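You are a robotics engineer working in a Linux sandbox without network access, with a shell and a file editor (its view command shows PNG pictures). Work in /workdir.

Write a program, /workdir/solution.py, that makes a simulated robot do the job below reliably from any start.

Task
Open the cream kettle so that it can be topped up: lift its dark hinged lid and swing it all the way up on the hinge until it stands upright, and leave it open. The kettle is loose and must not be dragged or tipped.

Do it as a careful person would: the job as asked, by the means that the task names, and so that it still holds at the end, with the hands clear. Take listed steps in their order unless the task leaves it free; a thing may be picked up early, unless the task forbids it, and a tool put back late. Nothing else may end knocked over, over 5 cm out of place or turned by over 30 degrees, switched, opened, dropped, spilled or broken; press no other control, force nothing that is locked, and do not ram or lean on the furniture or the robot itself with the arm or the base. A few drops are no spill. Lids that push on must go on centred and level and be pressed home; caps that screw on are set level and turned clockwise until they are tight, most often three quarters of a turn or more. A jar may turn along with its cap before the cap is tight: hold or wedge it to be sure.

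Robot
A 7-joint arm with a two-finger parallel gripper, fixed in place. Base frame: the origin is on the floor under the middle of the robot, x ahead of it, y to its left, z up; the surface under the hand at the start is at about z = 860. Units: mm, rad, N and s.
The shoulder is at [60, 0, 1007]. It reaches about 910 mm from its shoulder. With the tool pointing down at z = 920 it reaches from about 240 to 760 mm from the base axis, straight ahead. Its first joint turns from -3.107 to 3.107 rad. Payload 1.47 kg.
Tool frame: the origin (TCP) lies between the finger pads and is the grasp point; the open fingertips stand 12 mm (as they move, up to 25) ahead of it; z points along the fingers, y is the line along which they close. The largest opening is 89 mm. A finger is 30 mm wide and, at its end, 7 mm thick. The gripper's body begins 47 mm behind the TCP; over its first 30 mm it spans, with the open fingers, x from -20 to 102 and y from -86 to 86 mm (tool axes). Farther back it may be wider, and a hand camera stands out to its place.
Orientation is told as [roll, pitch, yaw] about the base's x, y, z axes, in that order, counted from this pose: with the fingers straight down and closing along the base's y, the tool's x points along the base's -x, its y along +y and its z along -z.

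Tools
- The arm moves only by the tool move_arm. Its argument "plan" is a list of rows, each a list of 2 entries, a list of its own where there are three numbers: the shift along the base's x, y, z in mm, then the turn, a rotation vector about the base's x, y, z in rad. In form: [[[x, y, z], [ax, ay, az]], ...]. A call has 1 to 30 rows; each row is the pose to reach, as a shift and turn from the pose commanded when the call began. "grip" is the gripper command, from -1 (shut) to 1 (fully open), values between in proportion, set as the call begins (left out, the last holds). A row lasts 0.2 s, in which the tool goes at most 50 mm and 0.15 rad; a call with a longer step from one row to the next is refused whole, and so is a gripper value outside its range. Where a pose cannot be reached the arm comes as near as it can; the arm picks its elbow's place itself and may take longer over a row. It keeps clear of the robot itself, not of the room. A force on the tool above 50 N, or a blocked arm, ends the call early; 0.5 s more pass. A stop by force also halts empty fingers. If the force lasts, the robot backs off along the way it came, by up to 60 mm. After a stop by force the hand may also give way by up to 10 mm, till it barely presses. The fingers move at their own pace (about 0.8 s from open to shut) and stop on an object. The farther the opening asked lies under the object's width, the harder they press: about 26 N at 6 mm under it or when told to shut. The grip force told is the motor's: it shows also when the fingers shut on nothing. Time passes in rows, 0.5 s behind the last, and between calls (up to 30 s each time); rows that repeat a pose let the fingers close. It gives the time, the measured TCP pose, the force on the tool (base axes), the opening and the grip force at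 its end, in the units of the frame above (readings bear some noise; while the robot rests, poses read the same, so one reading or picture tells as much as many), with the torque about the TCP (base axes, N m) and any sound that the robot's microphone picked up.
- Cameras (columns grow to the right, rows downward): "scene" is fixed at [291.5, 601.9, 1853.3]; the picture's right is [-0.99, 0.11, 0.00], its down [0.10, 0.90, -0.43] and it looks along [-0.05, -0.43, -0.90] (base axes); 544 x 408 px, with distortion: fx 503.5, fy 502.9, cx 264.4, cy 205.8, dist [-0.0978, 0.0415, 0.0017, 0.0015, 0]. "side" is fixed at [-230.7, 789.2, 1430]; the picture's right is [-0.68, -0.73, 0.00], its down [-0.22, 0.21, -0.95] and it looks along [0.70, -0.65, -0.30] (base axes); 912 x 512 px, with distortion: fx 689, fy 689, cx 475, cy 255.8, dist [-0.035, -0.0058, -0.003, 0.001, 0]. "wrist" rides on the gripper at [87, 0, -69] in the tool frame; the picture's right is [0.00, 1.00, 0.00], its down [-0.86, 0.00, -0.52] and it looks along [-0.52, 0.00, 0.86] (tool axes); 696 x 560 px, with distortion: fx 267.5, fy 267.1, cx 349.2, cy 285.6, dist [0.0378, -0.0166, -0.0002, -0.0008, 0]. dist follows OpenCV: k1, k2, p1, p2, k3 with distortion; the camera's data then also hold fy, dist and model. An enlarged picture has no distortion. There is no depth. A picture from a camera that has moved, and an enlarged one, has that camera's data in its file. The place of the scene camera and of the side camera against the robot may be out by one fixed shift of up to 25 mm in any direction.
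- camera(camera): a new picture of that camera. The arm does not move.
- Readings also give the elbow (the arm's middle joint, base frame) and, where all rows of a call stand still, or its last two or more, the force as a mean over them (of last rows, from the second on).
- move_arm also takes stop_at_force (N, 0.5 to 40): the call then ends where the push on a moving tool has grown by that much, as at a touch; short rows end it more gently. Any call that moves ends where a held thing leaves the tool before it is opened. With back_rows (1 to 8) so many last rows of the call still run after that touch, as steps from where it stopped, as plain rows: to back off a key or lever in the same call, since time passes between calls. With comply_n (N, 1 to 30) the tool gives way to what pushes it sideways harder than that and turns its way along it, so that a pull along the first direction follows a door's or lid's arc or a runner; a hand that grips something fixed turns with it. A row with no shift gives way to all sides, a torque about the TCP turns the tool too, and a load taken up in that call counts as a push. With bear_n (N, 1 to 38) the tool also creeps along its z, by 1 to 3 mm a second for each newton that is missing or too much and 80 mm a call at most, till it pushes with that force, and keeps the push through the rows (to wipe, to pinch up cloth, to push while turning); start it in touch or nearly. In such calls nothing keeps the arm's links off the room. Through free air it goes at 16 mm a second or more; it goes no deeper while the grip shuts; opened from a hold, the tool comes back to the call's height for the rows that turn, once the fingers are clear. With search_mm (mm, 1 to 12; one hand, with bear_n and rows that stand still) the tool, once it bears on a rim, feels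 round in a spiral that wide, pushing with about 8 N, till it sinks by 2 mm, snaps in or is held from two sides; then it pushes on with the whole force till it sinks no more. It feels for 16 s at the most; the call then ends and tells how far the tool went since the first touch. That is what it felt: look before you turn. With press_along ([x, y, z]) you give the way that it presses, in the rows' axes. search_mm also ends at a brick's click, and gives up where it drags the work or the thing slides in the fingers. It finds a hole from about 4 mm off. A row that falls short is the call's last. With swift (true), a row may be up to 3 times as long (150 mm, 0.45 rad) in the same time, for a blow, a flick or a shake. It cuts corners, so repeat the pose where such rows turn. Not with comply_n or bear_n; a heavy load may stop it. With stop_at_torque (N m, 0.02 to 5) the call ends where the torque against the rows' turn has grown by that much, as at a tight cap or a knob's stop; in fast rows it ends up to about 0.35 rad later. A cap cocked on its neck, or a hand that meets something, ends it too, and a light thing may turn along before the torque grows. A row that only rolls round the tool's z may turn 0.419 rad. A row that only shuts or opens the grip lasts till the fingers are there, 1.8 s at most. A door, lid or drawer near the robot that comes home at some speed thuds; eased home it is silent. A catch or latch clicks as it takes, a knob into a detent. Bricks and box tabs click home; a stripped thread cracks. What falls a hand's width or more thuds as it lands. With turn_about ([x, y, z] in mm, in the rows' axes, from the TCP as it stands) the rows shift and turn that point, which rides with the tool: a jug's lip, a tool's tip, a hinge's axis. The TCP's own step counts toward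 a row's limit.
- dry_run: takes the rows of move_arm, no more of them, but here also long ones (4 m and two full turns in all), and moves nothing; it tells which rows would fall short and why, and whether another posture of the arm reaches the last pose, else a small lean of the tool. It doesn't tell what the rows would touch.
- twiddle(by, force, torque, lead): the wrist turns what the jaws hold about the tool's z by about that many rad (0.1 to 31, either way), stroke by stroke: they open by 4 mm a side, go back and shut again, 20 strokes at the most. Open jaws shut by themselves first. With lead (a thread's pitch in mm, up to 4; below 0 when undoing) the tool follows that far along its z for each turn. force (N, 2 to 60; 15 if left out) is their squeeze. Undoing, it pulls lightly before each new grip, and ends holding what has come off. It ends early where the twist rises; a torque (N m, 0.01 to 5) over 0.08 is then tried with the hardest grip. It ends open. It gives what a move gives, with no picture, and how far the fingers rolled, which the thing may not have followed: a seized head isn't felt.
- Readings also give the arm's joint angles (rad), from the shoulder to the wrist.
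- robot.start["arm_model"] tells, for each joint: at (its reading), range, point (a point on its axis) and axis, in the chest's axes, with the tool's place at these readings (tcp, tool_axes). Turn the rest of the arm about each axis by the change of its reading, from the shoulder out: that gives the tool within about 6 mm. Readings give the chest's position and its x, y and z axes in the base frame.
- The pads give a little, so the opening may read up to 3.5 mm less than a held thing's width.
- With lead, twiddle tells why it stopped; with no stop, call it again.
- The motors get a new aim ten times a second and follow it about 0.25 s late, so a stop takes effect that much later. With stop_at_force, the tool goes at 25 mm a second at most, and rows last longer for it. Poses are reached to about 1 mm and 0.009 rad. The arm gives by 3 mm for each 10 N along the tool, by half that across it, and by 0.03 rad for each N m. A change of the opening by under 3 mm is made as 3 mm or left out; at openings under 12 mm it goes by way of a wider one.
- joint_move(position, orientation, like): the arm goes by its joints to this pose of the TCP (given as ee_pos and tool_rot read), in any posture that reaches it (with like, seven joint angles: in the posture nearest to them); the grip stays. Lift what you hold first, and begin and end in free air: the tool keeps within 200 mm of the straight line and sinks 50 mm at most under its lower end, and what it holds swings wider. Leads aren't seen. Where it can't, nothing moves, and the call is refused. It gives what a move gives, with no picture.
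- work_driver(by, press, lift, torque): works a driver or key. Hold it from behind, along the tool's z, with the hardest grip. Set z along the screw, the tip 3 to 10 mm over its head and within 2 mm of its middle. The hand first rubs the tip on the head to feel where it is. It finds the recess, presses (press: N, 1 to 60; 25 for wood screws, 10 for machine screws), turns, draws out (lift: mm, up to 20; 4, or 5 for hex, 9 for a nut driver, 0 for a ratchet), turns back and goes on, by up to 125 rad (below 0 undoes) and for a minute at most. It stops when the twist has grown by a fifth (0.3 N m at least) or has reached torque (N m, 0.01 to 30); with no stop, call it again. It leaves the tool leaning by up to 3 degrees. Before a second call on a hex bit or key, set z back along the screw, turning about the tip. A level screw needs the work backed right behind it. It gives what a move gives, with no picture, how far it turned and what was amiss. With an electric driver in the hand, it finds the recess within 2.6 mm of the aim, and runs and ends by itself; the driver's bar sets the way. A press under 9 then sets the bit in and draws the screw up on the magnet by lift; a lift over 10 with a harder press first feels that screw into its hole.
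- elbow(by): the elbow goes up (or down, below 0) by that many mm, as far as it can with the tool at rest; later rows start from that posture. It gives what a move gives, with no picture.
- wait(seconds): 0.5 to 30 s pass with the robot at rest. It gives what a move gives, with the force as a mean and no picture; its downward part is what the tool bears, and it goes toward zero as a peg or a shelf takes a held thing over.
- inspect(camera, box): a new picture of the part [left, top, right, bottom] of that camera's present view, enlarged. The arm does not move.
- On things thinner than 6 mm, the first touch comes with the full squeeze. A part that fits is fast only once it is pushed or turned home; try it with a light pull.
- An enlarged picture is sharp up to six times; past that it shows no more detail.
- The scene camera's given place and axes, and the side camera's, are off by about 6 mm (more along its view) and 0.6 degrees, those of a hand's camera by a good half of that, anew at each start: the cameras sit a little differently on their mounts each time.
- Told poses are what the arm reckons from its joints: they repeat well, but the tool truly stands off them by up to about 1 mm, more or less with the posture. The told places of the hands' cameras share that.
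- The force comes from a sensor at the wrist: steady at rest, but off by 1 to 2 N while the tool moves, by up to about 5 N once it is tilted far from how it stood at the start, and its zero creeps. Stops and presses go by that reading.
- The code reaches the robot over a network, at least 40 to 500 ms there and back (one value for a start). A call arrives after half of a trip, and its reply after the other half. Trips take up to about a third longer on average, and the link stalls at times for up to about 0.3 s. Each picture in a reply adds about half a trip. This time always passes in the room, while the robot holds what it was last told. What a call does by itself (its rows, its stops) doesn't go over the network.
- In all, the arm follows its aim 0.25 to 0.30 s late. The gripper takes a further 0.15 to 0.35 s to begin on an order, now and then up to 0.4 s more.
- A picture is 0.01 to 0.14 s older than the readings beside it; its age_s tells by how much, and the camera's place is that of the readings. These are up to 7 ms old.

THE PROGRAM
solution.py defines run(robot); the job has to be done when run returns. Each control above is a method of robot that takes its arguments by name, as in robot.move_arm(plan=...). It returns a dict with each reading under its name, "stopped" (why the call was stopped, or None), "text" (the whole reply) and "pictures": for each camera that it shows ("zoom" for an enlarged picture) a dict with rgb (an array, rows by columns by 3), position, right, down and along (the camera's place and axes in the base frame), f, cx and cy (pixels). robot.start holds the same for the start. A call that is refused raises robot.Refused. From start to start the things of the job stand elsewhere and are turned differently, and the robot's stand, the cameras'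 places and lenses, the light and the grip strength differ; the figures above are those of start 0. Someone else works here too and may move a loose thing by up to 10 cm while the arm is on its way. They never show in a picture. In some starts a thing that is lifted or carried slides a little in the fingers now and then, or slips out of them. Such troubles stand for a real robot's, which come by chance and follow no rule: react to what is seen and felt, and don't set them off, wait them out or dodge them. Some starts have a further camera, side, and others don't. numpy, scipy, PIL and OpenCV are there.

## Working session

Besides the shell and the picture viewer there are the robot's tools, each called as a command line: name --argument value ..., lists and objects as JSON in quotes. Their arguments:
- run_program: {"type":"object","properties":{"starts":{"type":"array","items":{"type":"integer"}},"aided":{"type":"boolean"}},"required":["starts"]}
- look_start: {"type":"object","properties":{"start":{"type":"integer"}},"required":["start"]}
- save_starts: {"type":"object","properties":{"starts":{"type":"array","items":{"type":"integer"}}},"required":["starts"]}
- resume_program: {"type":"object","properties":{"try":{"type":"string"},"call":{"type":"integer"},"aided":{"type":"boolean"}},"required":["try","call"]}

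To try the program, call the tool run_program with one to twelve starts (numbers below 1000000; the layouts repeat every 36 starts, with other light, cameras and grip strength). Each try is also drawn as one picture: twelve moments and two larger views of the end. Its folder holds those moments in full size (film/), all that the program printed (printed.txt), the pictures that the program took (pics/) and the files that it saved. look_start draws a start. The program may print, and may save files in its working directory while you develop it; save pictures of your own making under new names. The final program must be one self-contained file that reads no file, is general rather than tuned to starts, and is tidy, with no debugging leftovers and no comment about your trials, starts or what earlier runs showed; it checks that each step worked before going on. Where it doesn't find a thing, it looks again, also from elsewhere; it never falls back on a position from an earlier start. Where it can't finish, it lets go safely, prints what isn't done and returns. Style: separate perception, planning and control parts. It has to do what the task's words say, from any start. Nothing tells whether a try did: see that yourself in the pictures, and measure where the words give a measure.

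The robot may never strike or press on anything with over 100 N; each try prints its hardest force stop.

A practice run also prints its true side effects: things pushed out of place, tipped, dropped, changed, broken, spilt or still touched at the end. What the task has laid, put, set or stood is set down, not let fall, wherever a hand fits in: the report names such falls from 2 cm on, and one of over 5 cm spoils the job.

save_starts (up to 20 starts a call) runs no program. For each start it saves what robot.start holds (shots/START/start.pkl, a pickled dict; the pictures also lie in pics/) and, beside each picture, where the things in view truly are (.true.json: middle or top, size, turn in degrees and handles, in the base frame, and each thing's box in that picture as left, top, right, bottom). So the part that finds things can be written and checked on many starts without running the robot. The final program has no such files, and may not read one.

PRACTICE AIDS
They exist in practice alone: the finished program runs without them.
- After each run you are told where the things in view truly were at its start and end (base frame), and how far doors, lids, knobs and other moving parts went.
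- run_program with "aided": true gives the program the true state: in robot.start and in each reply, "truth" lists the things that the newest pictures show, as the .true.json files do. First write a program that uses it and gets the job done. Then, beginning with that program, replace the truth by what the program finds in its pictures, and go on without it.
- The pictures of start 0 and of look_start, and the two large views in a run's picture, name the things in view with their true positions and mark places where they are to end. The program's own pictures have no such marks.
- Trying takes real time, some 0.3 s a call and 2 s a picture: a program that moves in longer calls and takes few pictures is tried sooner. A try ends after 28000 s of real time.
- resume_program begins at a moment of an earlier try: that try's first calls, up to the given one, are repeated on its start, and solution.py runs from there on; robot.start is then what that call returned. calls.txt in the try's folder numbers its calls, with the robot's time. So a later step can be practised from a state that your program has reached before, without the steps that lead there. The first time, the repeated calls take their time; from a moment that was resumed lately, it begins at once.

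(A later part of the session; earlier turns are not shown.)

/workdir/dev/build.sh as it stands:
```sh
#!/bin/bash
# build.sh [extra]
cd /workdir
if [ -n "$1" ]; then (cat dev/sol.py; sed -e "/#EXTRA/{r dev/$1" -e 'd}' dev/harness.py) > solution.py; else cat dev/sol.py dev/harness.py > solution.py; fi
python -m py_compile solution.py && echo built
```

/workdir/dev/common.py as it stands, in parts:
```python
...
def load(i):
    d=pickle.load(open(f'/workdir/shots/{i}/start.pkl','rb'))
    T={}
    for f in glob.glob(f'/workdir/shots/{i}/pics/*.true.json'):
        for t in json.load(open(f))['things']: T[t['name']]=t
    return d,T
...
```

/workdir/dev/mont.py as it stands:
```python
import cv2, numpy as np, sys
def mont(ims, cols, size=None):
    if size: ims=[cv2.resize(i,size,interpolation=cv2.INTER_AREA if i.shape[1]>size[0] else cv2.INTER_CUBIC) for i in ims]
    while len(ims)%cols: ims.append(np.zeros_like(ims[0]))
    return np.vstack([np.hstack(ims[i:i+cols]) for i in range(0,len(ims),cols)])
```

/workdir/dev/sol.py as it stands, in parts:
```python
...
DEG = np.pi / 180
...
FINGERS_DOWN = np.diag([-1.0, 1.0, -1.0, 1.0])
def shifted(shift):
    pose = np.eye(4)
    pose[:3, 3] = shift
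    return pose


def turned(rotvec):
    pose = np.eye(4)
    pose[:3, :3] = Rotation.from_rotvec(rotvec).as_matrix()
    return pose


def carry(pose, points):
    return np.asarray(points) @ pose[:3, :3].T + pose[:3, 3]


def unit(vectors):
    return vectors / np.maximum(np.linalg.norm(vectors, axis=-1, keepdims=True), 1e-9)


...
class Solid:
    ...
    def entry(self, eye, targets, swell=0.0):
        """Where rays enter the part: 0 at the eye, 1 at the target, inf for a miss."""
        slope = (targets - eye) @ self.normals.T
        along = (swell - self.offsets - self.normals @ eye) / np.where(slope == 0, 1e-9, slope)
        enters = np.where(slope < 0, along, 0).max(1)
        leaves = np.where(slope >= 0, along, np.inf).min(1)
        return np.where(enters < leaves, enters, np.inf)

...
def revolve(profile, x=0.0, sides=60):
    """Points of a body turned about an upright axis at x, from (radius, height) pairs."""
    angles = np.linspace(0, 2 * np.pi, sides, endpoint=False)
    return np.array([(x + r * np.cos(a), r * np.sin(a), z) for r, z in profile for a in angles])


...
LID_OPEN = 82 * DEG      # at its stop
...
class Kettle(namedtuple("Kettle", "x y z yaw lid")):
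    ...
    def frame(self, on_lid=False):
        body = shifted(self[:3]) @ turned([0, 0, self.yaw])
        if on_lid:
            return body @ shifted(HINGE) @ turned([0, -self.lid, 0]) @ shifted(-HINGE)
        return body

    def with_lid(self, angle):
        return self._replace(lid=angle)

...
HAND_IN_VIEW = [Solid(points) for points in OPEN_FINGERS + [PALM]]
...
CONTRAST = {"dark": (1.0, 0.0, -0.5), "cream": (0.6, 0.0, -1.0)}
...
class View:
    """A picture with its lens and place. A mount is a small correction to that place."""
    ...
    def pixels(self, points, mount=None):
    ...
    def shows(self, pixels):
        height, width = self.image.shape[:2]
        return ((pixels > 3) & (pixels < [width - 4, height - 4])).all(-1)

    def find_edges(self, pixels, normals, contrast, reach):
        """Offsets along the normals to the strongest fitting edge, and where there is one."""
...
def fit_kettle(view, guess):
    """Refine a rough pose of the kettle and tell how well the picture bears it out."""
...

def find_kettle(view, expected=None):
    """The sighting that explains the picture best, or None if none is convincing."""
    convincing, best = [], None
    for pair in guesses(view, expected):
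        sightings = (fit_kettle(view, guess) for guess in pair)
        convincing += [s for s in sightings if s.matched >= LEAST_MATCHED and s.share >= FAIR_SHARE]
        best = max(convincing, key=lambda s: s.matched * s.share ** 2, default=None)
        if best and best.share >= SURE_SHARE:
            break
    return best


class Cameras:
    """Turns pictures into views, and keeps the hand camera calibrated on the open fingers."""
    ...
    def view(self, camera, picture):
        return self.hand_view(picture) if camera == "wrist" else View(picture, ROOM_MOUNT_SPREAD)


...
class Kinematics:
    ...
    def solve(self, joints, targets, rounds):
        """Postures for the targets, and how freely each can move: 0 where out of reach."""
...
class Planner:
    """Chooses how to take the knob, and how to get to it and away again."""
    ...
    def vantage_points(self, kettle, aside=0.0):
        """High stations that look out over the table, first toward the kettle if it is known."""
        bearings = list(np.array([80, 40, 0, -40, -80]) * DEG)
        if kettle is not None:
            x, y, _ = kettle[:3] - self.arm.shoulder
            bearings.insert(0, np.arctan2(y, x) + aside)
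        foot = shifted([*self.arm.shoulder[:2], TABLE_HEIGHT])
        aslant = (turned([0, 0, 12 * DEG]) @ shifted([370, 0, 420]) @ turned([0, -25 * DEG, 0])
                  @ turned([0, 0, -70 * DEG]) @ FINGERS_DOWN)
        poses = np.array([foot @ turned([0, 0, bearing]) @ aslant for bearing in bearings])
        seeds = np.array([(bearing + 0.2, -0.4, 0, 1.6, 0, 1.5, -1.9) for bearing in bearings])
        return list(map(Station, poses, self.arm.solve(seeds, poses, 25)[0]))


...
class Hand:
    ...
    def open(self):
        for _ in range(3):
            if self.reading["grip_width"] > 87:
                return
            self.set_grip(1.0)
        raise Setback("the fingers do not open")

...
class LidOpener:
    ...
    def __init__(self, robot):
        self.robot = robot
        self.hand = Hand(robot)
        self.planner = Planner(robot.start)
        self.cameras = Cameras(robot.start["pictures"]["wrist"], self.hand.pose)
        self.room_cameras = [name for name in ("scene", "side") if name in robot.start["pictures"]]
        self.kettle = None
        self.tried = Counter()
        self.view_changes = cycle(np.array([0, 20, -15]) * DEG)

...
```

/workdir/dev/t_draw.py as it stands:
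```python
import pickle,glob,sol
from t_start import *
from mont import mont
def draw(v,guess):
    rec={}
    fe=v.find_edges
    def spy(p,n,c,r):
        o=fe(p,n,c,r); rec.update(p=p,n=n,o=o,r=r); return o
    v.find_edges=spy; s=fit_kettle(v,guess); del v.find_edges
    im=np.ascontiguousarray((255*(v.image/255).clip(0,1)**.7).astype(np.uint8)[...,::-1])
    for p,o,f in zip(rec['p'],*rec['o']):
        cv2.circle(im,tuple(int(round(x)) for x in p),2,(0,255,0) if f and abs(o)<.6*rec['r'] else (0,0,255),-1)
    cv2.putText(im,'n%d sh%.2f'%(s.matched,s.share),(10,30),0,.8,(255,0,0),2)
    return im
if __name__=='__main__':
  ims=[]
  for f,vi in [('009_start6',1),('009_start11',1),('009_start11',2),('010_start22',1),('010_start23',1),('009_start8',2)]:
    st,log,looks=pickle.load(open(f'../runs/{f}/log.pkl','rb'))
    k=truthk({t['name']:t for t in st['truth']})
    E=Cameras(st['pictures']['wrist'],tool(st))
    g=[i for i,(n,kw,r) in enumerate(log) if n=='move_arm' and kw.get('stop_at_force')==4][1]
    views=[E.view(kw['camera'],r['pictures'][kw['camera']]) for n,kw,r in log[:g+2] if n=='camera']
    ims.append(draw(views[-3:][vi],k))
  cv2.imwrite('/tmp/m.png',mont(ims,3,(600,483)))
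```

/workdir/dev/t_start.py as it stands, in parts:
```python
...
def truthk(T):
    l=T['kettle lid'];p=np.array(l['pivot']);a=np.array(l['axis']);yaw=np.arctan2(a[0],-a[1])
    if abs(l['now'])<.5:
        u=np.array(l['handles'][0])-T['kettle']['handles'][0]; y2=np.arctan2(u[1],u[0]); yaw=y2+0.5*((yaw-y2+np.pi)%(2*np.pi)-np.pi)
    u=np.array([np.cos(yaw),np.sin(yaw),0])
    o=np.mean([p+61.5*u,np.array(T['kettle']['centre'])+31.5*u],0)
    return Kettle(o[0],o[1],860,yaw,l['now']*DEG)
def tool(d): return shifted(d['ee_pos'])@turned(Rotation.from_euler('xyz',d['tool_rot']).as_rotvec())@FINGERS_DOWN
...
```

run_program --starts '[45,46,48,50,51,53,54,58]' --aided true

```text
start 45: the program ran to its end; ended at 90 s after 58 calls; force stops 0; side effects: none; picture: runs/013_start45/film.png
truly, at the start (base frame, mm): kettle lid middle [507.0, 525.0, 1059.0], turned to -0.0 degrees (shut 0.0, open 82.0); kettle middle [533.0, 513.0, 958.0], turned -23.0 degrees
truly, at the end (base frame, mm): kettle lid middle [553.0, 505.0, 1116.0], turned to 81.7 degrees (shut 0.0, open 82.0); kettle middle [533.0, 513.0, 958.0], turned -23.0 degrees
truly, parts that move: kettle lid turns from 0 (shut) to 82 (open) degrees: -0 at the start, -0 to 82 on the way, 81.7 at the end; kettle switch turns from 0 (shut) to 14 (open) degrees: -0 at the start, -0 to -0 on the way, 0 at the end; grinder head turns from 0 (shut) to 360 (open) degrees: 0 at the start, 0 to 0 on the way, 0 at the end; cauldron handle turns from 0 (shut) to 207 (open) degrees: -0 at the start, -0 to -0 on the way, -0 at the end
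FAKE 100 267 looks 3
  scene 503.4 533.4 862.2 y157.4 l0.4 n185 0.96
  wrist 502.2 525.7 861.1 y157.4 l0.2 n219 0.98
  wrist 504.7 523.8 859.9 y157.2 l0.3 n223 0.97
 grasp [90. 36. 36.]
  wrist 504.7 523.9 859.7 y157.2 l0.3 n224 0.98
  wrist 504.4 523.7 860.1 y157.2 l0.2 n221 0.98
Setback: the kettle is not where it was last seen
  scene 502.4 532.7 862.3 y157.4 l0.3 n184 0.96
  wrist 502.6 526.6 861.2 y157.3 l0.1 n188 0.94
  wrist 504.8 524.7 860.7 y157.0 l-0.8 n166 0.93
 grasp [90. 48. 48.]
  wrist 505.1 524.8 860.7 y157.0 l-0.8 n150 0.94
  wrist 505.2 524.8 860.7 y157.1 l-0.7 n130 0.88
  wrist 504.9 524.6 860.8 y156.9 l-0.5 n109 0.88
  wrist 506.0 523.6 859.7 y157.3 l80.5 n172 0.83
  wrist 504.2 525.4 858.5 y157.1 l81.8 n178 0.82
OPEN True wrist 248/91 scene 111/117 side 214/106 True wrist 211/72 scene 126/116 True wrist 226/89 scene 121/111
The kettle's lid stands open.
grip:-0.3 8:-1.0 79:0.9 80:0.8 81:1.2 82:1.3 83:2.8

start 46: the program ran to its end; ended at 80 s after 49 calls; force stops 0; side effects: none; picture: runs/013_start46/film.png
truly, at the start (base frame, mm): kettle lid middle [520.0, 633.0, 1059.0], turned to -0.0 degrees (shut 0.0, open 82.0); kettle middle [543.0, 618.0, 958.0], turned -32.0 degrees
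truly, at the end (base frame, mm): kettle lid middle [563.0, 606.0, 1116.0], turned to 82.0 degrees (shut 0.0, open 82.0); kettle middle [544.0, 618.0, 958.0], turned -32.0 degrees
truly, parts that move: kettle lid turns from 0 (shut) to 82 (open) degrees: -0 at the start, -0 to 82 on the way, 82 at the end; kettle switch turns from 0 (shut) to 14 (open) degrees: -0 at the start, -0 to -0 on the way, 0 at the end; grinder head turns from 0 (shut) to 360 (open) degrees: 0 at the start, 0 to 0 on the way, 0 at the end
FAKE 50 343 looks 2
  scene 512.2 634.0 864.0 y146.8 l-2.2 n187 0.94
  wrist 517.0 633.7 859.0 y147.6 l-0.0 n249 0.96
  wrist 516.7 633.0 861.3 y147.7 l-0.2 n179 0.96
Setback: the kettle is not where it was last seen
  scene 514.2 633.8 865.2 y146.8 l-1.9 n181 0.91
  wrist 516.3 633.5 861.1 y147.8 l-0.0 n245 0.96
  wrist 516.6 633.9 860.6 y147.7 l-0.3 n157 0.97
 grasp [90. 48. 48.]
  wrist 516.8 633.7 860.5 y147.6 l-0.4 n149 0.96
  wrist 516.7 633.7 860.8 y147.6 l-1.1 n137 0.94
  wrist 516.7 633.8 860.7 y147.7 l-0.8 n110 0.98
  wrist 517.2 634.0 859.2 y147.7 l81.8 n162 0.83
  wrist 515.7 634.4 859.1 y147.8 l83.2 n158 0.82
OPEN True wrist 222/125 scene 138/104 side 233/173 True wrist 265/123 scene 136/97 True wrist 215/115 scene 137/97
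The kettle's lid stands open.
grip:0.4 8:-0.1 79:0.2 80:0.4 81:0.3 82:1.4 83:2.3

start 48: the program ran to its end; ended at 97 s after 57 calls; force stops 0; side effects: none; picture: runs/013_start48/film.png
truly, at the start (base frame, mm): kettle lid middle [474.0, 458.0, 1059.0], turned to -0.0 degrees (shut 0.0, open 82.0); kettle middle [448.0, 468.0, 958.0], turned 160.0 degrees
truly, at the end (base frame, mm): kettle lid middle [428.0, 475.0, 1116.0], turned to 81.7 degrees (shut 0.0, open 82.0); kettle middle [448.0, 468.0, 958.0], turned 160.0 degrees
truly, parts that move: kettle lid turns from 0 (shut) to 82 (open) degrees: -0 at the start, -0 to 81.9 on the way, 81.7 at the end; kettle switch turns from 0 (shut) to 14 (open) degrees: -0 at the start, -0 to -0 on the way, 0 at the end; grinder head turns from 0 (shut) to 360 (open) degrees: 0 at the start, 0 to 0 on the way, 0 at the end
FAKE 50 106 looks 3
  scene 466.9 468.2 863.1 y340.5 l-0.6 n202 0.96
  wrist 474.2 456.5 859.6 y340.6 l-1.1 n238 0.96
  wrist 477.1 458.8 859.5 y340.4 l0.2 n171 0.92
 grasp [-60.  36.  36.]
  wrist 477.5 458.8 860.2 y340.4 l-0.2 n178 0.97
  wrist 477.2 458.7 859.1 y340.4 l0.1 n169 0.88
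Setback: the kettle is not where it was last seen
  scene 467.1 467.9 862.5 y340.5 l-0.4 n204 0.97
  wrist 474.5 457.5 859.4 y340.7 l-1.2 n229 0.96
  wrist 477.0 458.8 859.3 y340.5 l-0.0 n156 0.87
 grasp [-75.  24.  24.]
  wrist 477.3 459.0 860.6 y340.4 l-1.0 n173 0.95
  wrist 477.4 458.8 860.5 y340.3 l-0.9 n162 0.96
  wrist 477.2 458.4 859.6 y340.5 l-0.1 n159 0.95
  wrist 476.7 458.2 857.5 y340.2 l81.0 n166 0.70
  wrist 477.7 458.6 855.8 y340.5 l82.7 n174 0.81
OPEN True wrist 150/147 scene 184/83 side 130/46 True wrist 177/150 scene 184/82 True wrist 204/149 scene 180/81
The kettle's lid stands open.
grip:0.2 8:1.1 79:0.0 80:-0.0 81:-0.1 82:0.0 83:-0.2

start 50: the program ran to its end; ended at 87 s after 50 calls; force stops 0; side effects: none; picture: runs/013_start50/film.png
truly, at the start (base frame, mm): kettle lid middle [397.0, 394.0, 1059.0], turned to -0.0 degrees (shut 0.0, open 82.0); kettle middle [418.0, 412.0, 958.0], turned 42.0 degrees
truly, at the end (base frame, mm): kettle lid middle [435.0, 429.0, 1116.0], turned to 82.0 degrees (shut 0.0, open 82.0); kettle middle [419.0, 413.0, 958.0], turned 43.0 degrees
truly, parts that move: kettle lid turns from 0 (shut) to 82 (open) degrees: -0 at the start, -0 to 82 on the way, 82 at the end; kettle switch turns from 0 (shut) to 14 (open) degrees: -0 at the start, -0 to -0 on the way, 0 at the end; grinder head turns from 0 (shut) to 360 (open) degrees: 0 at the start, 0 to 0 on the way, 0 at the end; cauldron handle turns from 0 (shut) to 207 (open) degrees: -0 at the start, -0 to -0 on the way, -0 at the end
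FAKE 100 338 looks 2
  scene 395.4 385.8 858.9 y222.1 l0.3 n163 0.93
  wrist 393.7 390.0 859.2 y221.9 l0.8 n151 0.99
  wrist None
Setback: the hand camera does not show the kettle
  scene 395.4 387.0 859.3 y222.1 l-0.7 n140 0.79
  wrist 392.6 388.8 859.9 y221.7 l0.6 n111 0.90
  wrist 393.1 391.7 861.0 y222.4 l-0.1 n141 0.98
 grasp [45. 86. 96.]
  wrist 393.0 391.6 860.6 y222.5 l0.1 n110 0.87
  wrist 393.2 392.1 860.6 y222.4 l-0.0 n103 0.95
  wrist 393.6 392.3 860.7 y222.4 l0.2 n80 1.00
  wrist 395.4 392.3 860.0 y224.0 l83.2 n181 0.85
  wrist 395.1 394.8 860.7 y222.8 l81.0 n235 0.91
OPEN True wrist 128/35 scene 150/48 side 218/83 True wrist 115/17 scene 161/47 True wrist 144/18 scene 105/28
The kettle's lid stands open.
grip:-2.8 8:-0.2 79:-1.2 80:-0.8 81:-1.1 82:-0.9 83:-1.3

start 51: the program ran to its end; ended at 100 s after 57 calls; force stops 0; side effects: none; picture: runs/013_start51/film.png
truly, at the start (base frame, mm): kettle lid middle [317.0, 319.0, 1059.0], turned to -0.0 degrees (shut 0.0, open 82.0); kettle middle [297.0, 338.0, 958.0], turned 138.0 degrees; kettle switch middle [343.0, 426.0, 882.0], turned to -0.0 degrees (shut 0.0, open 14.0)
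truly, at the end (base frame, mm): kettle lid middle [280.0, 353.0, 1116.0], turned to 82.0 degrees (shut 0.0, open 82.0); kettle middle [297.0, 339.0, 958.0], turned 138.0 degrees; kettle switch middle [344.0, 427.0, 882.0], turned to 0.0 degrees (shut 0.0, open 14.0)
truly, parts that move: kettle lid turns from 0 (shut) to 82 (open) degrees: -0 at the start, -0 to 82 on the way, 82 at the end; kettle switch turns from 0 (shut) to 14 (open) degrees: -0 at the start, -0 to -0 on the way, 0 at the end
FAKE 25 46 looks 3
  scene 320.7 327.2 862.8 y318.8 l1.7 n194 0.96
  wrist 319.1 317.3 861.0 y318.2 l-0.0 n224 0.97
  wrist 320.6 318.0 860.7 y318.3 l-0.5 n155 0.93
 grasp [-30.  36.  36.]
  wrist 320.7 317.9 861.2 y318.2 l-0.7 n144 0.89
  wrist 320.7 318.2 861.9 y318.3 l-1.2 n161 0.94
Setback: the kettle is not where it was last seen
  scene 318.5 327.6 864.2 y319.0 l1.7 n162 0.81
  wrist 318.1 317.3 860.9 y318.3 l-0.2 n202 0.94
  wrist 320.9 318.1 861.9 y318.2 l-1.4 n174 0.94
 grasp [-45.  36.  36.]
  wrist 320.9 317.7 860.3 y318.2 l-0.1 n154 0.96
  wrist 321.0 317.5 861.2 y318.2 l-0.7 n142 0.99
  wrist 321.1 317.7 861.0 y318.1 l-0.7 n132 0.92
  wrist 321.8 317.7 859.6 y318.2 l82.9 n183 0.69
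  wrist 322.4 317.4 859.9 y318.4 l83.4 n230 0.88
OPEN True wrist 228/91 scene 141/113 side 101/26 True wrist 200/159 scene 174/128 True wrist 126/93 scene 98/64
The kettle's lid stands open.
grip:-0.5 8:0.8 79:2.8 80:2.0 81:1.3 82:2.1 83:3.2

start 53: the program ran to its end; ended at 62 s after 41 calls; force stops 0; side effects: none; picture: runs/013_start53/film.png
truly, at the start (base frame, mm): kettle lid middle [329.0, 582.0, 1059.0], turned to -0.0 degrees (shut 0.0, open 82.0); kettle middle [325.0, 554.0, 958.0], turned -98.0 degrees
truly, at the end (base frame, mm): kettle lid middle [322.0, 533.0, 1116.0], turned to 82.0 degrees (shut 0.0, open 82.0); kettle middle [325.0, 554.0, 958.0], turned -98.0 degrees
truly, parts that move: kettle lid turns from 0 (shut) to 82 (open) degrees: -0 at the start, -0 to 82 on the way, 82 at the end; kettle switch turns from 0 (shut) to 14 (open) degrees: -0 at the start, -0 to -0 on the way, 0 at the end
FAKE 25 212 looks 2
  scene 320.5 583.1 864.9 y82.1 l0.2 n206 0.98
  wrist 328.5 584.3 859.7 y81.9 l-0.7 n236 0.96
  wrist 329.9 587.3 860.5 y81.8 l-0.6 n166 0.94
 grasp [180.  24. -10.]
  wrist 330.2 587.1 860.1 y81.9 l-0.2 n155 0.97
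  wrist 329.9 587.6 860.3 y81.9 l-0.3 n158 0.96
  wrist 330.0 587.1 860.7 y81.9 l-0.5 n78 0.88
  wrist 329.8 587.8 860.6 y82.0 l83.5 n209 0.97
  wrist 330.3 588.9 859.6 y81.9 l83.4 n188 0.98
REFUSED joint_move it found no way there; nothing moved
OPEN True wrist 244/151 scene 220/138 side 139/100 False wrist 242/157 scene 220/133 True wrist 227/105 scene 220/135
The kettle's lid stands open.
grip:0.1 8:0.7 79:-1.0 80:-0.6 81:-0.7 82:0.2 83:1.5

start 54: the program ran to its end; ended at 78 s after 58 calls; force stops 0; side effects: none; picture: runs/013_start54/film.png
truly, at the start (base frame, mm): kettle lid middle [462.0, 310.0, 1059.0], turned to -0.0 degrees (shut 0.0, open 82.0); kettle middle [485.0, 325.0, 958.0], turned 36.0 degrees
truly, at the end (base frame, mm): kettle lid middle [503.0, 338.0, 1116.0], turned to 82.0 degrees (shut 0.0, open 82.0); kettle middle [485.0, 325.0, 958.0], turned 36.0 degrees; kettle switch middle [562.0, 261.0, 882.0], turned to 0.0 degrees (shut 0.0, open 14.0)
truly, parts that move: kettle lid turns from 0 (shut) to 82 (open) degrees: -0 at the start, -0 to 82 on the way, 82 at the end; kettle switch turns from 0 (shut) to 14 (open) degrees: -0 at the start, -0 to -0 on the way, 0 at the end
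FAKE 25 146 looks 3
  scene 464.0 318.6 864.8 y215.6 l-0.5 n230 0.99
  wrist 456.9 307.7 859.5 y215.2 l2.5 n142 0.93
  wrist 459.4 306.7 861.5 y215.7 l-0.6 n119 0.98
 grasp [45. 90. 90.]
  wrist 459.4 306.0 860.7 y215.8 l0.0 n96 0.96
  wrist 458.8 305.3 859.5 y215.7 l0.8 n123 0.92
Setback: the kettle is not where it was last seen
  scene 464.3 317.0 864.2 y215.6 l-0.1 n231 1.00
  wrist 455.6 306.3 860.3 y215.1 l0.9 n123 0.90
  wrist 459.6 306.5 861.1 y215.6 l-0.4 n140 0.95
 grasp [45. 86. 96.]
  wrist 459.5 306.1 860.6 y215.7 l-0.1 n133 0.96
  wrist 459.6 306.1 860.7 y215.7 l-0.1 n113 0.97
  wrist 460.4 306.6 860.2 y215.9 l0.8 n84 0.94
  wrist 460.2 304.4 859.0 y217.0 l83.0 n187 0.85
  wrist 460.1 307.0 859.2 y216.0 l81.1 n246 0.96
OPEN True wrist 118/35 scene 213/174 side 190/105 True wrist 146/27 scene 213/175 True wrist 94/34 scene 212/175
The kettle's lid stands open.
grip:-0.3 8:-0.1 79:1.6 80:1.4 81:0.8 82:1.4 83:1.2

start 58: the program ran to its end; ended at 97 s after 51 calls; force stops 0; side effects: none; picture: runs/013_start58/film.png
truly, at the start (base frame, mm): kettle lid middle [351.0, 553.0, 1059.0], turned to -0.0 degrees (shut 0.0, open 82.0); kettle middle [331.0, 534.0, 958.0], turned -135.0 degrees
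truly, at the end (base frame, mm): kettle lid middle [315.0, 518.0, 1116.0], turned to 82.0 degrees (shut 0.0, open 82.0); kettle middle [331.0, 533.0, 958.0], turned -137.0 degrees
truly, parts that move: kettle lid turns from 0 (shut) to 82 (open) degrees: -0 at the start, -0 to 82 on the way, 82 at the end; kettle switch turns from 0 (shut) to 14 (open) degrees: -0 at the start, -0 to -0 on the way, 0 at the end
FAKE 75 267 looks 2
  scene 346.4 557.7 859.5 y44.0 l2.5 n202 0.97
  wrist 355.0 555.0 860.5 y44.3 l-0.5 n211 0.94
  wrist 354.3 555.4 861.9 y44.1 l-0.8 n187 0.87
Setback: the kettle is not where it was last seen
  scene None
  side 352.0 559.8 866.3 y43.2 l0.0 n261 0.90
  wrist 354.1 554.6 859.0 y44.4 l-0.4 n218 0.94
REFUSED joint_move it found no way there; nothing moved
  wrist 354.3 555.5 861.6 y44.1 l-0.6 n147 0.85
 grasp [-30. -24. -24.]
  wrist 354.0 555.5 862.1 y44.0 l-1.1 n137 0.84
  wrist 354.3 555.4 862.1 y44.0 l-1.1 n121 0.77
  wrist 354.8 555.4 861.2 y43.8 l-0.5 n102 0.67
  wrist 356.6 555.7 860.9 y43.7 l81.6 n126 0.71
  wrist 350.4 554.6 860.2 y45.9 l80.5 n54 0.89
OPEN True wrist 236/125 scene 163/108 side 204/129 True wrist 213/115 scene 161/92 True wrist 227/95 scene 163/99
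The kettle's lid stands open.
grip:0.1 8:0.7 79:0.7 80:-0.5 81:-0.4 82:-0.2 83:1.9
```

```bash
cd /workdir/dev; python - <<'E'
from t_draw import *
ims=[]
for f,vi in ((48,-7),(48,-4),(45,-6),(51,-4),(51,-2),(46,-7)):
    st,log,looks=pickle.load(open(f'../runs/013_start{f}/log.pkl','rb'))
    k=truthk({t['name']:t for t in st['truth']})
    E=Cameras(st['pictures']['wrist'],tool(st))
    views=[E.view(kw['camera'],r['pictures'][kw['camera']]) for n,kw,r in log if n=='camera']
    v=views[vi]; c=v.pixels(carry(k.frame(),[-20,0,190])).astype(int)
    for im in (draw(v,k.with_lid(LID_OPEN)),(255*(v.image/255).clip(0,1)**.7).astype(np.uint8)[...,::-1]):
        im=np.pad(im,((110,110),(110,110),(0,0)))
        ims.append(im[c[1]:c[1]+220,c[0]:c[0]+220])
cv2.imwrite('/tmp/m.png',mont(ims,4,(400,400)))
E
```

```text
(no output)
```

View /tmp/m.png

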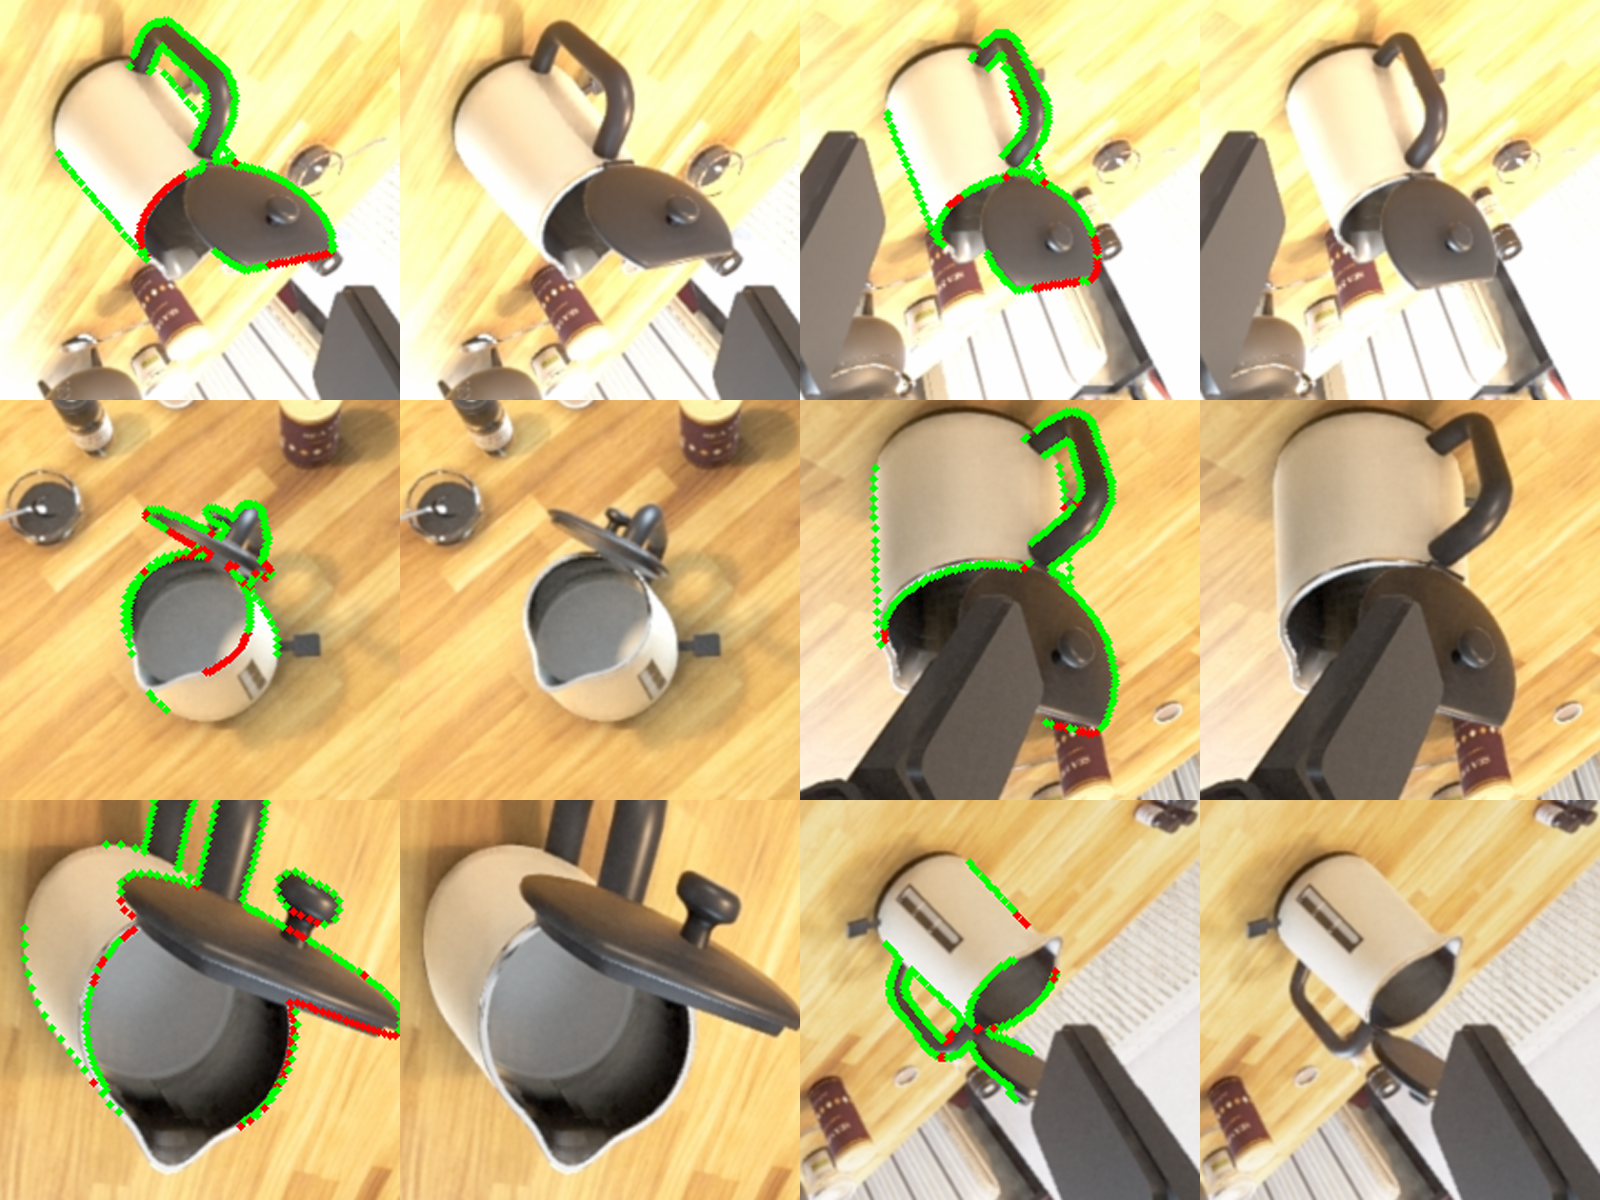

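```bash
cd /workdir/dev; OMP_NUM_THREADS=1 python - <<'E'
from t_draw import *
np.set_printoptions(precision=1,suppress=True,linewidth=200)
ys=np.arange(-36,37,6.);print(ys)
for f in (36,37,38,39,41,43,44,47):
    st,log,looks=pickle.load(open(f'../runs/012_start{f}/log.pkl','rb'))
    k=truthk({t['name']:t for t in st['truth']})
    E=Cameras(st['pictures']['wrist'],tool(st))
    v=[E.view(kw['camera'],r['pictures'][kw['camera']]) for n,kw,r in log if n=='camera'][6]
    k=fit_kettle(v,k.with_lid(LID_OPEN)).kettle
    eye=carry(np.linalg.inv(k.frame(True)),v.pose()[:3,3])
    P=np.array([(42.8,y,199.7) for y in ys]); p=v.pixels(carry(k.frame(True),P)); q=v.pixels(carry(k.frame(True),P+[1,0,0]))
    o,fd=v.find_edges(p,unit(q-p),np.tile(CONTRAST['dark'],(len(p),1)),8)
    print(f,eye,np.where(fd,o/np.linalg.norm(q-p,axis=1),np.nan))
d,T=load(0);E=Cameras(d['pictures']['wrist'],tool(d));v=View(d['pictures']['wrist']);Pl=Planner(d)
for beta,lean,roll in [(12,25,70),(0,25,70),(0,30,70),(-5,30,70),(-10,30,70),(-15,30,70),(10,30,70),(0,30,55),(-12,30,55),(12,30,55)]:
    pose=shifted([60,0,860])@turned([0,0,beta*DEG])@shifted([370,0,420])@turned([0,-lean*DEG,0])@turned([0,0,-roll*DEG])@FINGERS_DOWN
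    v.told=pose@E.seat; o=[]
    for r in (310,400,500,600,700,800,880):
        pts=revolve([(70,10),(100,100),(60,200),(110,180),(55,260)],60+r,12)+[0,0,860]
        ok=v.shows(v.pixels(pts)); inv=np.linalg.inv(pose)
        for part in HAND_IN_VIEW: ok&=np.isinf(part.entry(carry(inv,v.told[:3,3]),carry(inv,pts),2.))
        o.append(int(100*ok.mean()))
    print(beta,lean,roll,o,Pl.arm.solve(np.array([[0.2,-0.4,0,1.6,0,1.5,-1.9]]),pose[None],25))
E
```

```text
[-36. -30. -24. -18. -12.  -6.   0.   6.  12.  18.  24.  30.  36.]
36 [-14.9  -7.  382.3] [-1.7 -1.5 -1.  -0.4 -0.3 -0.6 -0.2 -0.4 -0.3 -0.4 -0.4 -0.5 -0.4]
37 [ 13.5   6.3 390.5] [-1.  -1.1 -1.3 -1.4 -0.8 -0.7 -0.6 -0.5 -0.5 -0.5 -0.4 -0.4 -0.5]
38 [ 12.4  -0.5 390. ] [-2.3  0.1 -0.  -0.1 -0.4 -0.3 -0.2 -0.2 -0.1 -0.1 -0.2 -0.2 -0.1]
39 [100.4   0.4 371.2] [ 0.9  0.8  0.9  0.8  0.8  0.6  0.6  0.6 -0.4  0.   0.6  0.7  0.8]
41 [  8.9   2.3 388.3] [-1.8 -1.8 -1.7 -1.4 -0.6 -0.4 -0.3 -0.4 -0.5 -0.5 -0.5 -0.6 -0.5]
43 [ 18.   28.8 396.2] [-0.3  0.   0.2  0.2  0.2  0.1  0.1 -0.1 -0.7 -0.9 -1.  -1.  -1. ]
44 [ 37.  -19.3 380. ] [-1.6 -1.6 -1.5 -1.6 -1.6 -0.2 -0.2 -0.2 -0.2 -0.3 -0.2 -0.5 -1.1]
47 [ 72.  -17.4 377. ] [ 0.4  0.6  0.5  0.5  0.4  nan  0.5  0.4 -0.7 -0.7 -0.8 -0.2  0.5]
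12 25 70 [98, 98, 100, 100, 98, 88, 81] (array([[ 0.2, -0.5,  0. ,  1.8,  0. ,  1.5, -1.9]]), array([0.4]))
0 25 70 [95, 100, 100, 100, 100, 100, 100] (array([[ 0.1, -0.5, -0.1,  1.8, -0.1,  1.5, -1.9]]), array([0.4]))
0 30 70 [90, 100, 100, 100, 100, 100, 100] (array([[ 0.1, -0.6, -0.1,  1.9, -0.1,  1.4, -1.9]]), array([0.4]))
-5 30 70 [85, 96, 100, 100, 100, 100, 100] (array([[ 0.1, -0.6, -0.1,  1.9, -0.1,  1.4, -1.8]]), array([0.4]))
-10 30 70 [61, 86, 93, 100, 100, 100, 100] (array([[ 0. , -0.6, -0.1,  1.9, -0.1,  1.4, -1.8]]), array([0.4]))
-15 30 70 [51, 63, 71, 88, 91, 96, 100] (array([[ 0. , -0.6, -0.1,  1.9, -0.2,  1.4, -1.8]]), array([0.4]))
10 30 70 [95, 100, 100, 100, 100, 98, 95] (array([[ 0.2, -0.6, -0. ,  1.9, -0. ,  1.4, -1.9]]), array([0.4]))
0 30 55 [76, 98, 100, 100, 100, 100, 100] (array([[ 0.2, -0.6, -0.1,  1.9, -0.1,  1.4, -2.1]]), array([0.4]))
-12 30 55 [46, 65, 88, 100, 100, 100, 100] (array([[ 0.1, -0.6, -0.2,  1.9, -0.2,  1.4, -2. ]]), array([0.4]))
12 30 55 [83, 100, 100, 100, 100, 100, 100] (array([[ 0.3, -0.6, -0. ,  1.9, -0. ,  1.4, -2.2]]), array([0.4]))
```

```bash
cd /workdir/dev; python - <<'E'
s=open('sol.py').read()
def rep(a,b,n=1):
    global s
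    assert s.count(a)==n,(a,s.count(a))
    s=s.replace(a,b)
rep('''(turned([0, 0, 12 * DEG]) @ shifted([370, 0, 420]) @ turned([0, -25 * DEG, 0])
''','''(shifted([370, 0, 420]) @ turned([0, -25 * DEG, 0])
''')
rep('[0, 20, -15]','[0, 12, -7]')
rep('''def find_kettle(''','''def merit(sighting, expected):
    """How much of the outline is borne out. In doubt, the lid counts as unchanged."""
    unchanged = expected is not None and abs(sighting.kettle.lid - expected.lid) < LID_OPEN / 2
    return sighting.matched * sighting.share ** 2 * (1.25 if unchanged else 1.0)


def find_kettle(''')
rep('key=lambda s: s.matched * s.share ** 2,','key=lambda s: merit(s, expected),')
open('sol.py','w').write(s)
E
cat > x_slip.py <<'E'
    rng=np.random.default_rng(int(abs(sum(robot.start['ee_pos']))*10)+1)
    faults=[('slip',rng.uniform(.2,.8)),('stop',rng.uniform(.3,.9)),('late',0.96)]
    print('FAULTS',faults)
    robot.start['pictures'].pop('side',None)
    _f2=find_kettle
    def find_kettle(view,expected=None):
        if view.tool is None or len(log)<3: return None
        return _f2(view,expected)
    _ga=P.__getattr__
    def ga(s,n):
        f=_ga(s,n)
        def g(**kw):
            if n=='move_arm' and kw.get('stop_at_force')==15 and len(kw['plan'])>25 and kw['plan'][-1][0][2]>-5 and faults and not (log[-1][2].get('stopped')):
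                kind,share=faults.pop(0); rows=kw['plan'][:int(share*(len(kw['plan'])-4))]
                r=f(plan=rows); z=[[[0,0,0],[0,0,0]]]*4
                if kind!='stop': r=f(plan=z,grip=0.0)
                if kind=='slip': r=f(plan=z,grip=-1.0)
                r['stopped']='injected '+kind; return r
            return f(**kw)
        return g
    P.__getattr__=ga
E
./build.sh x_slip.py
```

```text
built
```

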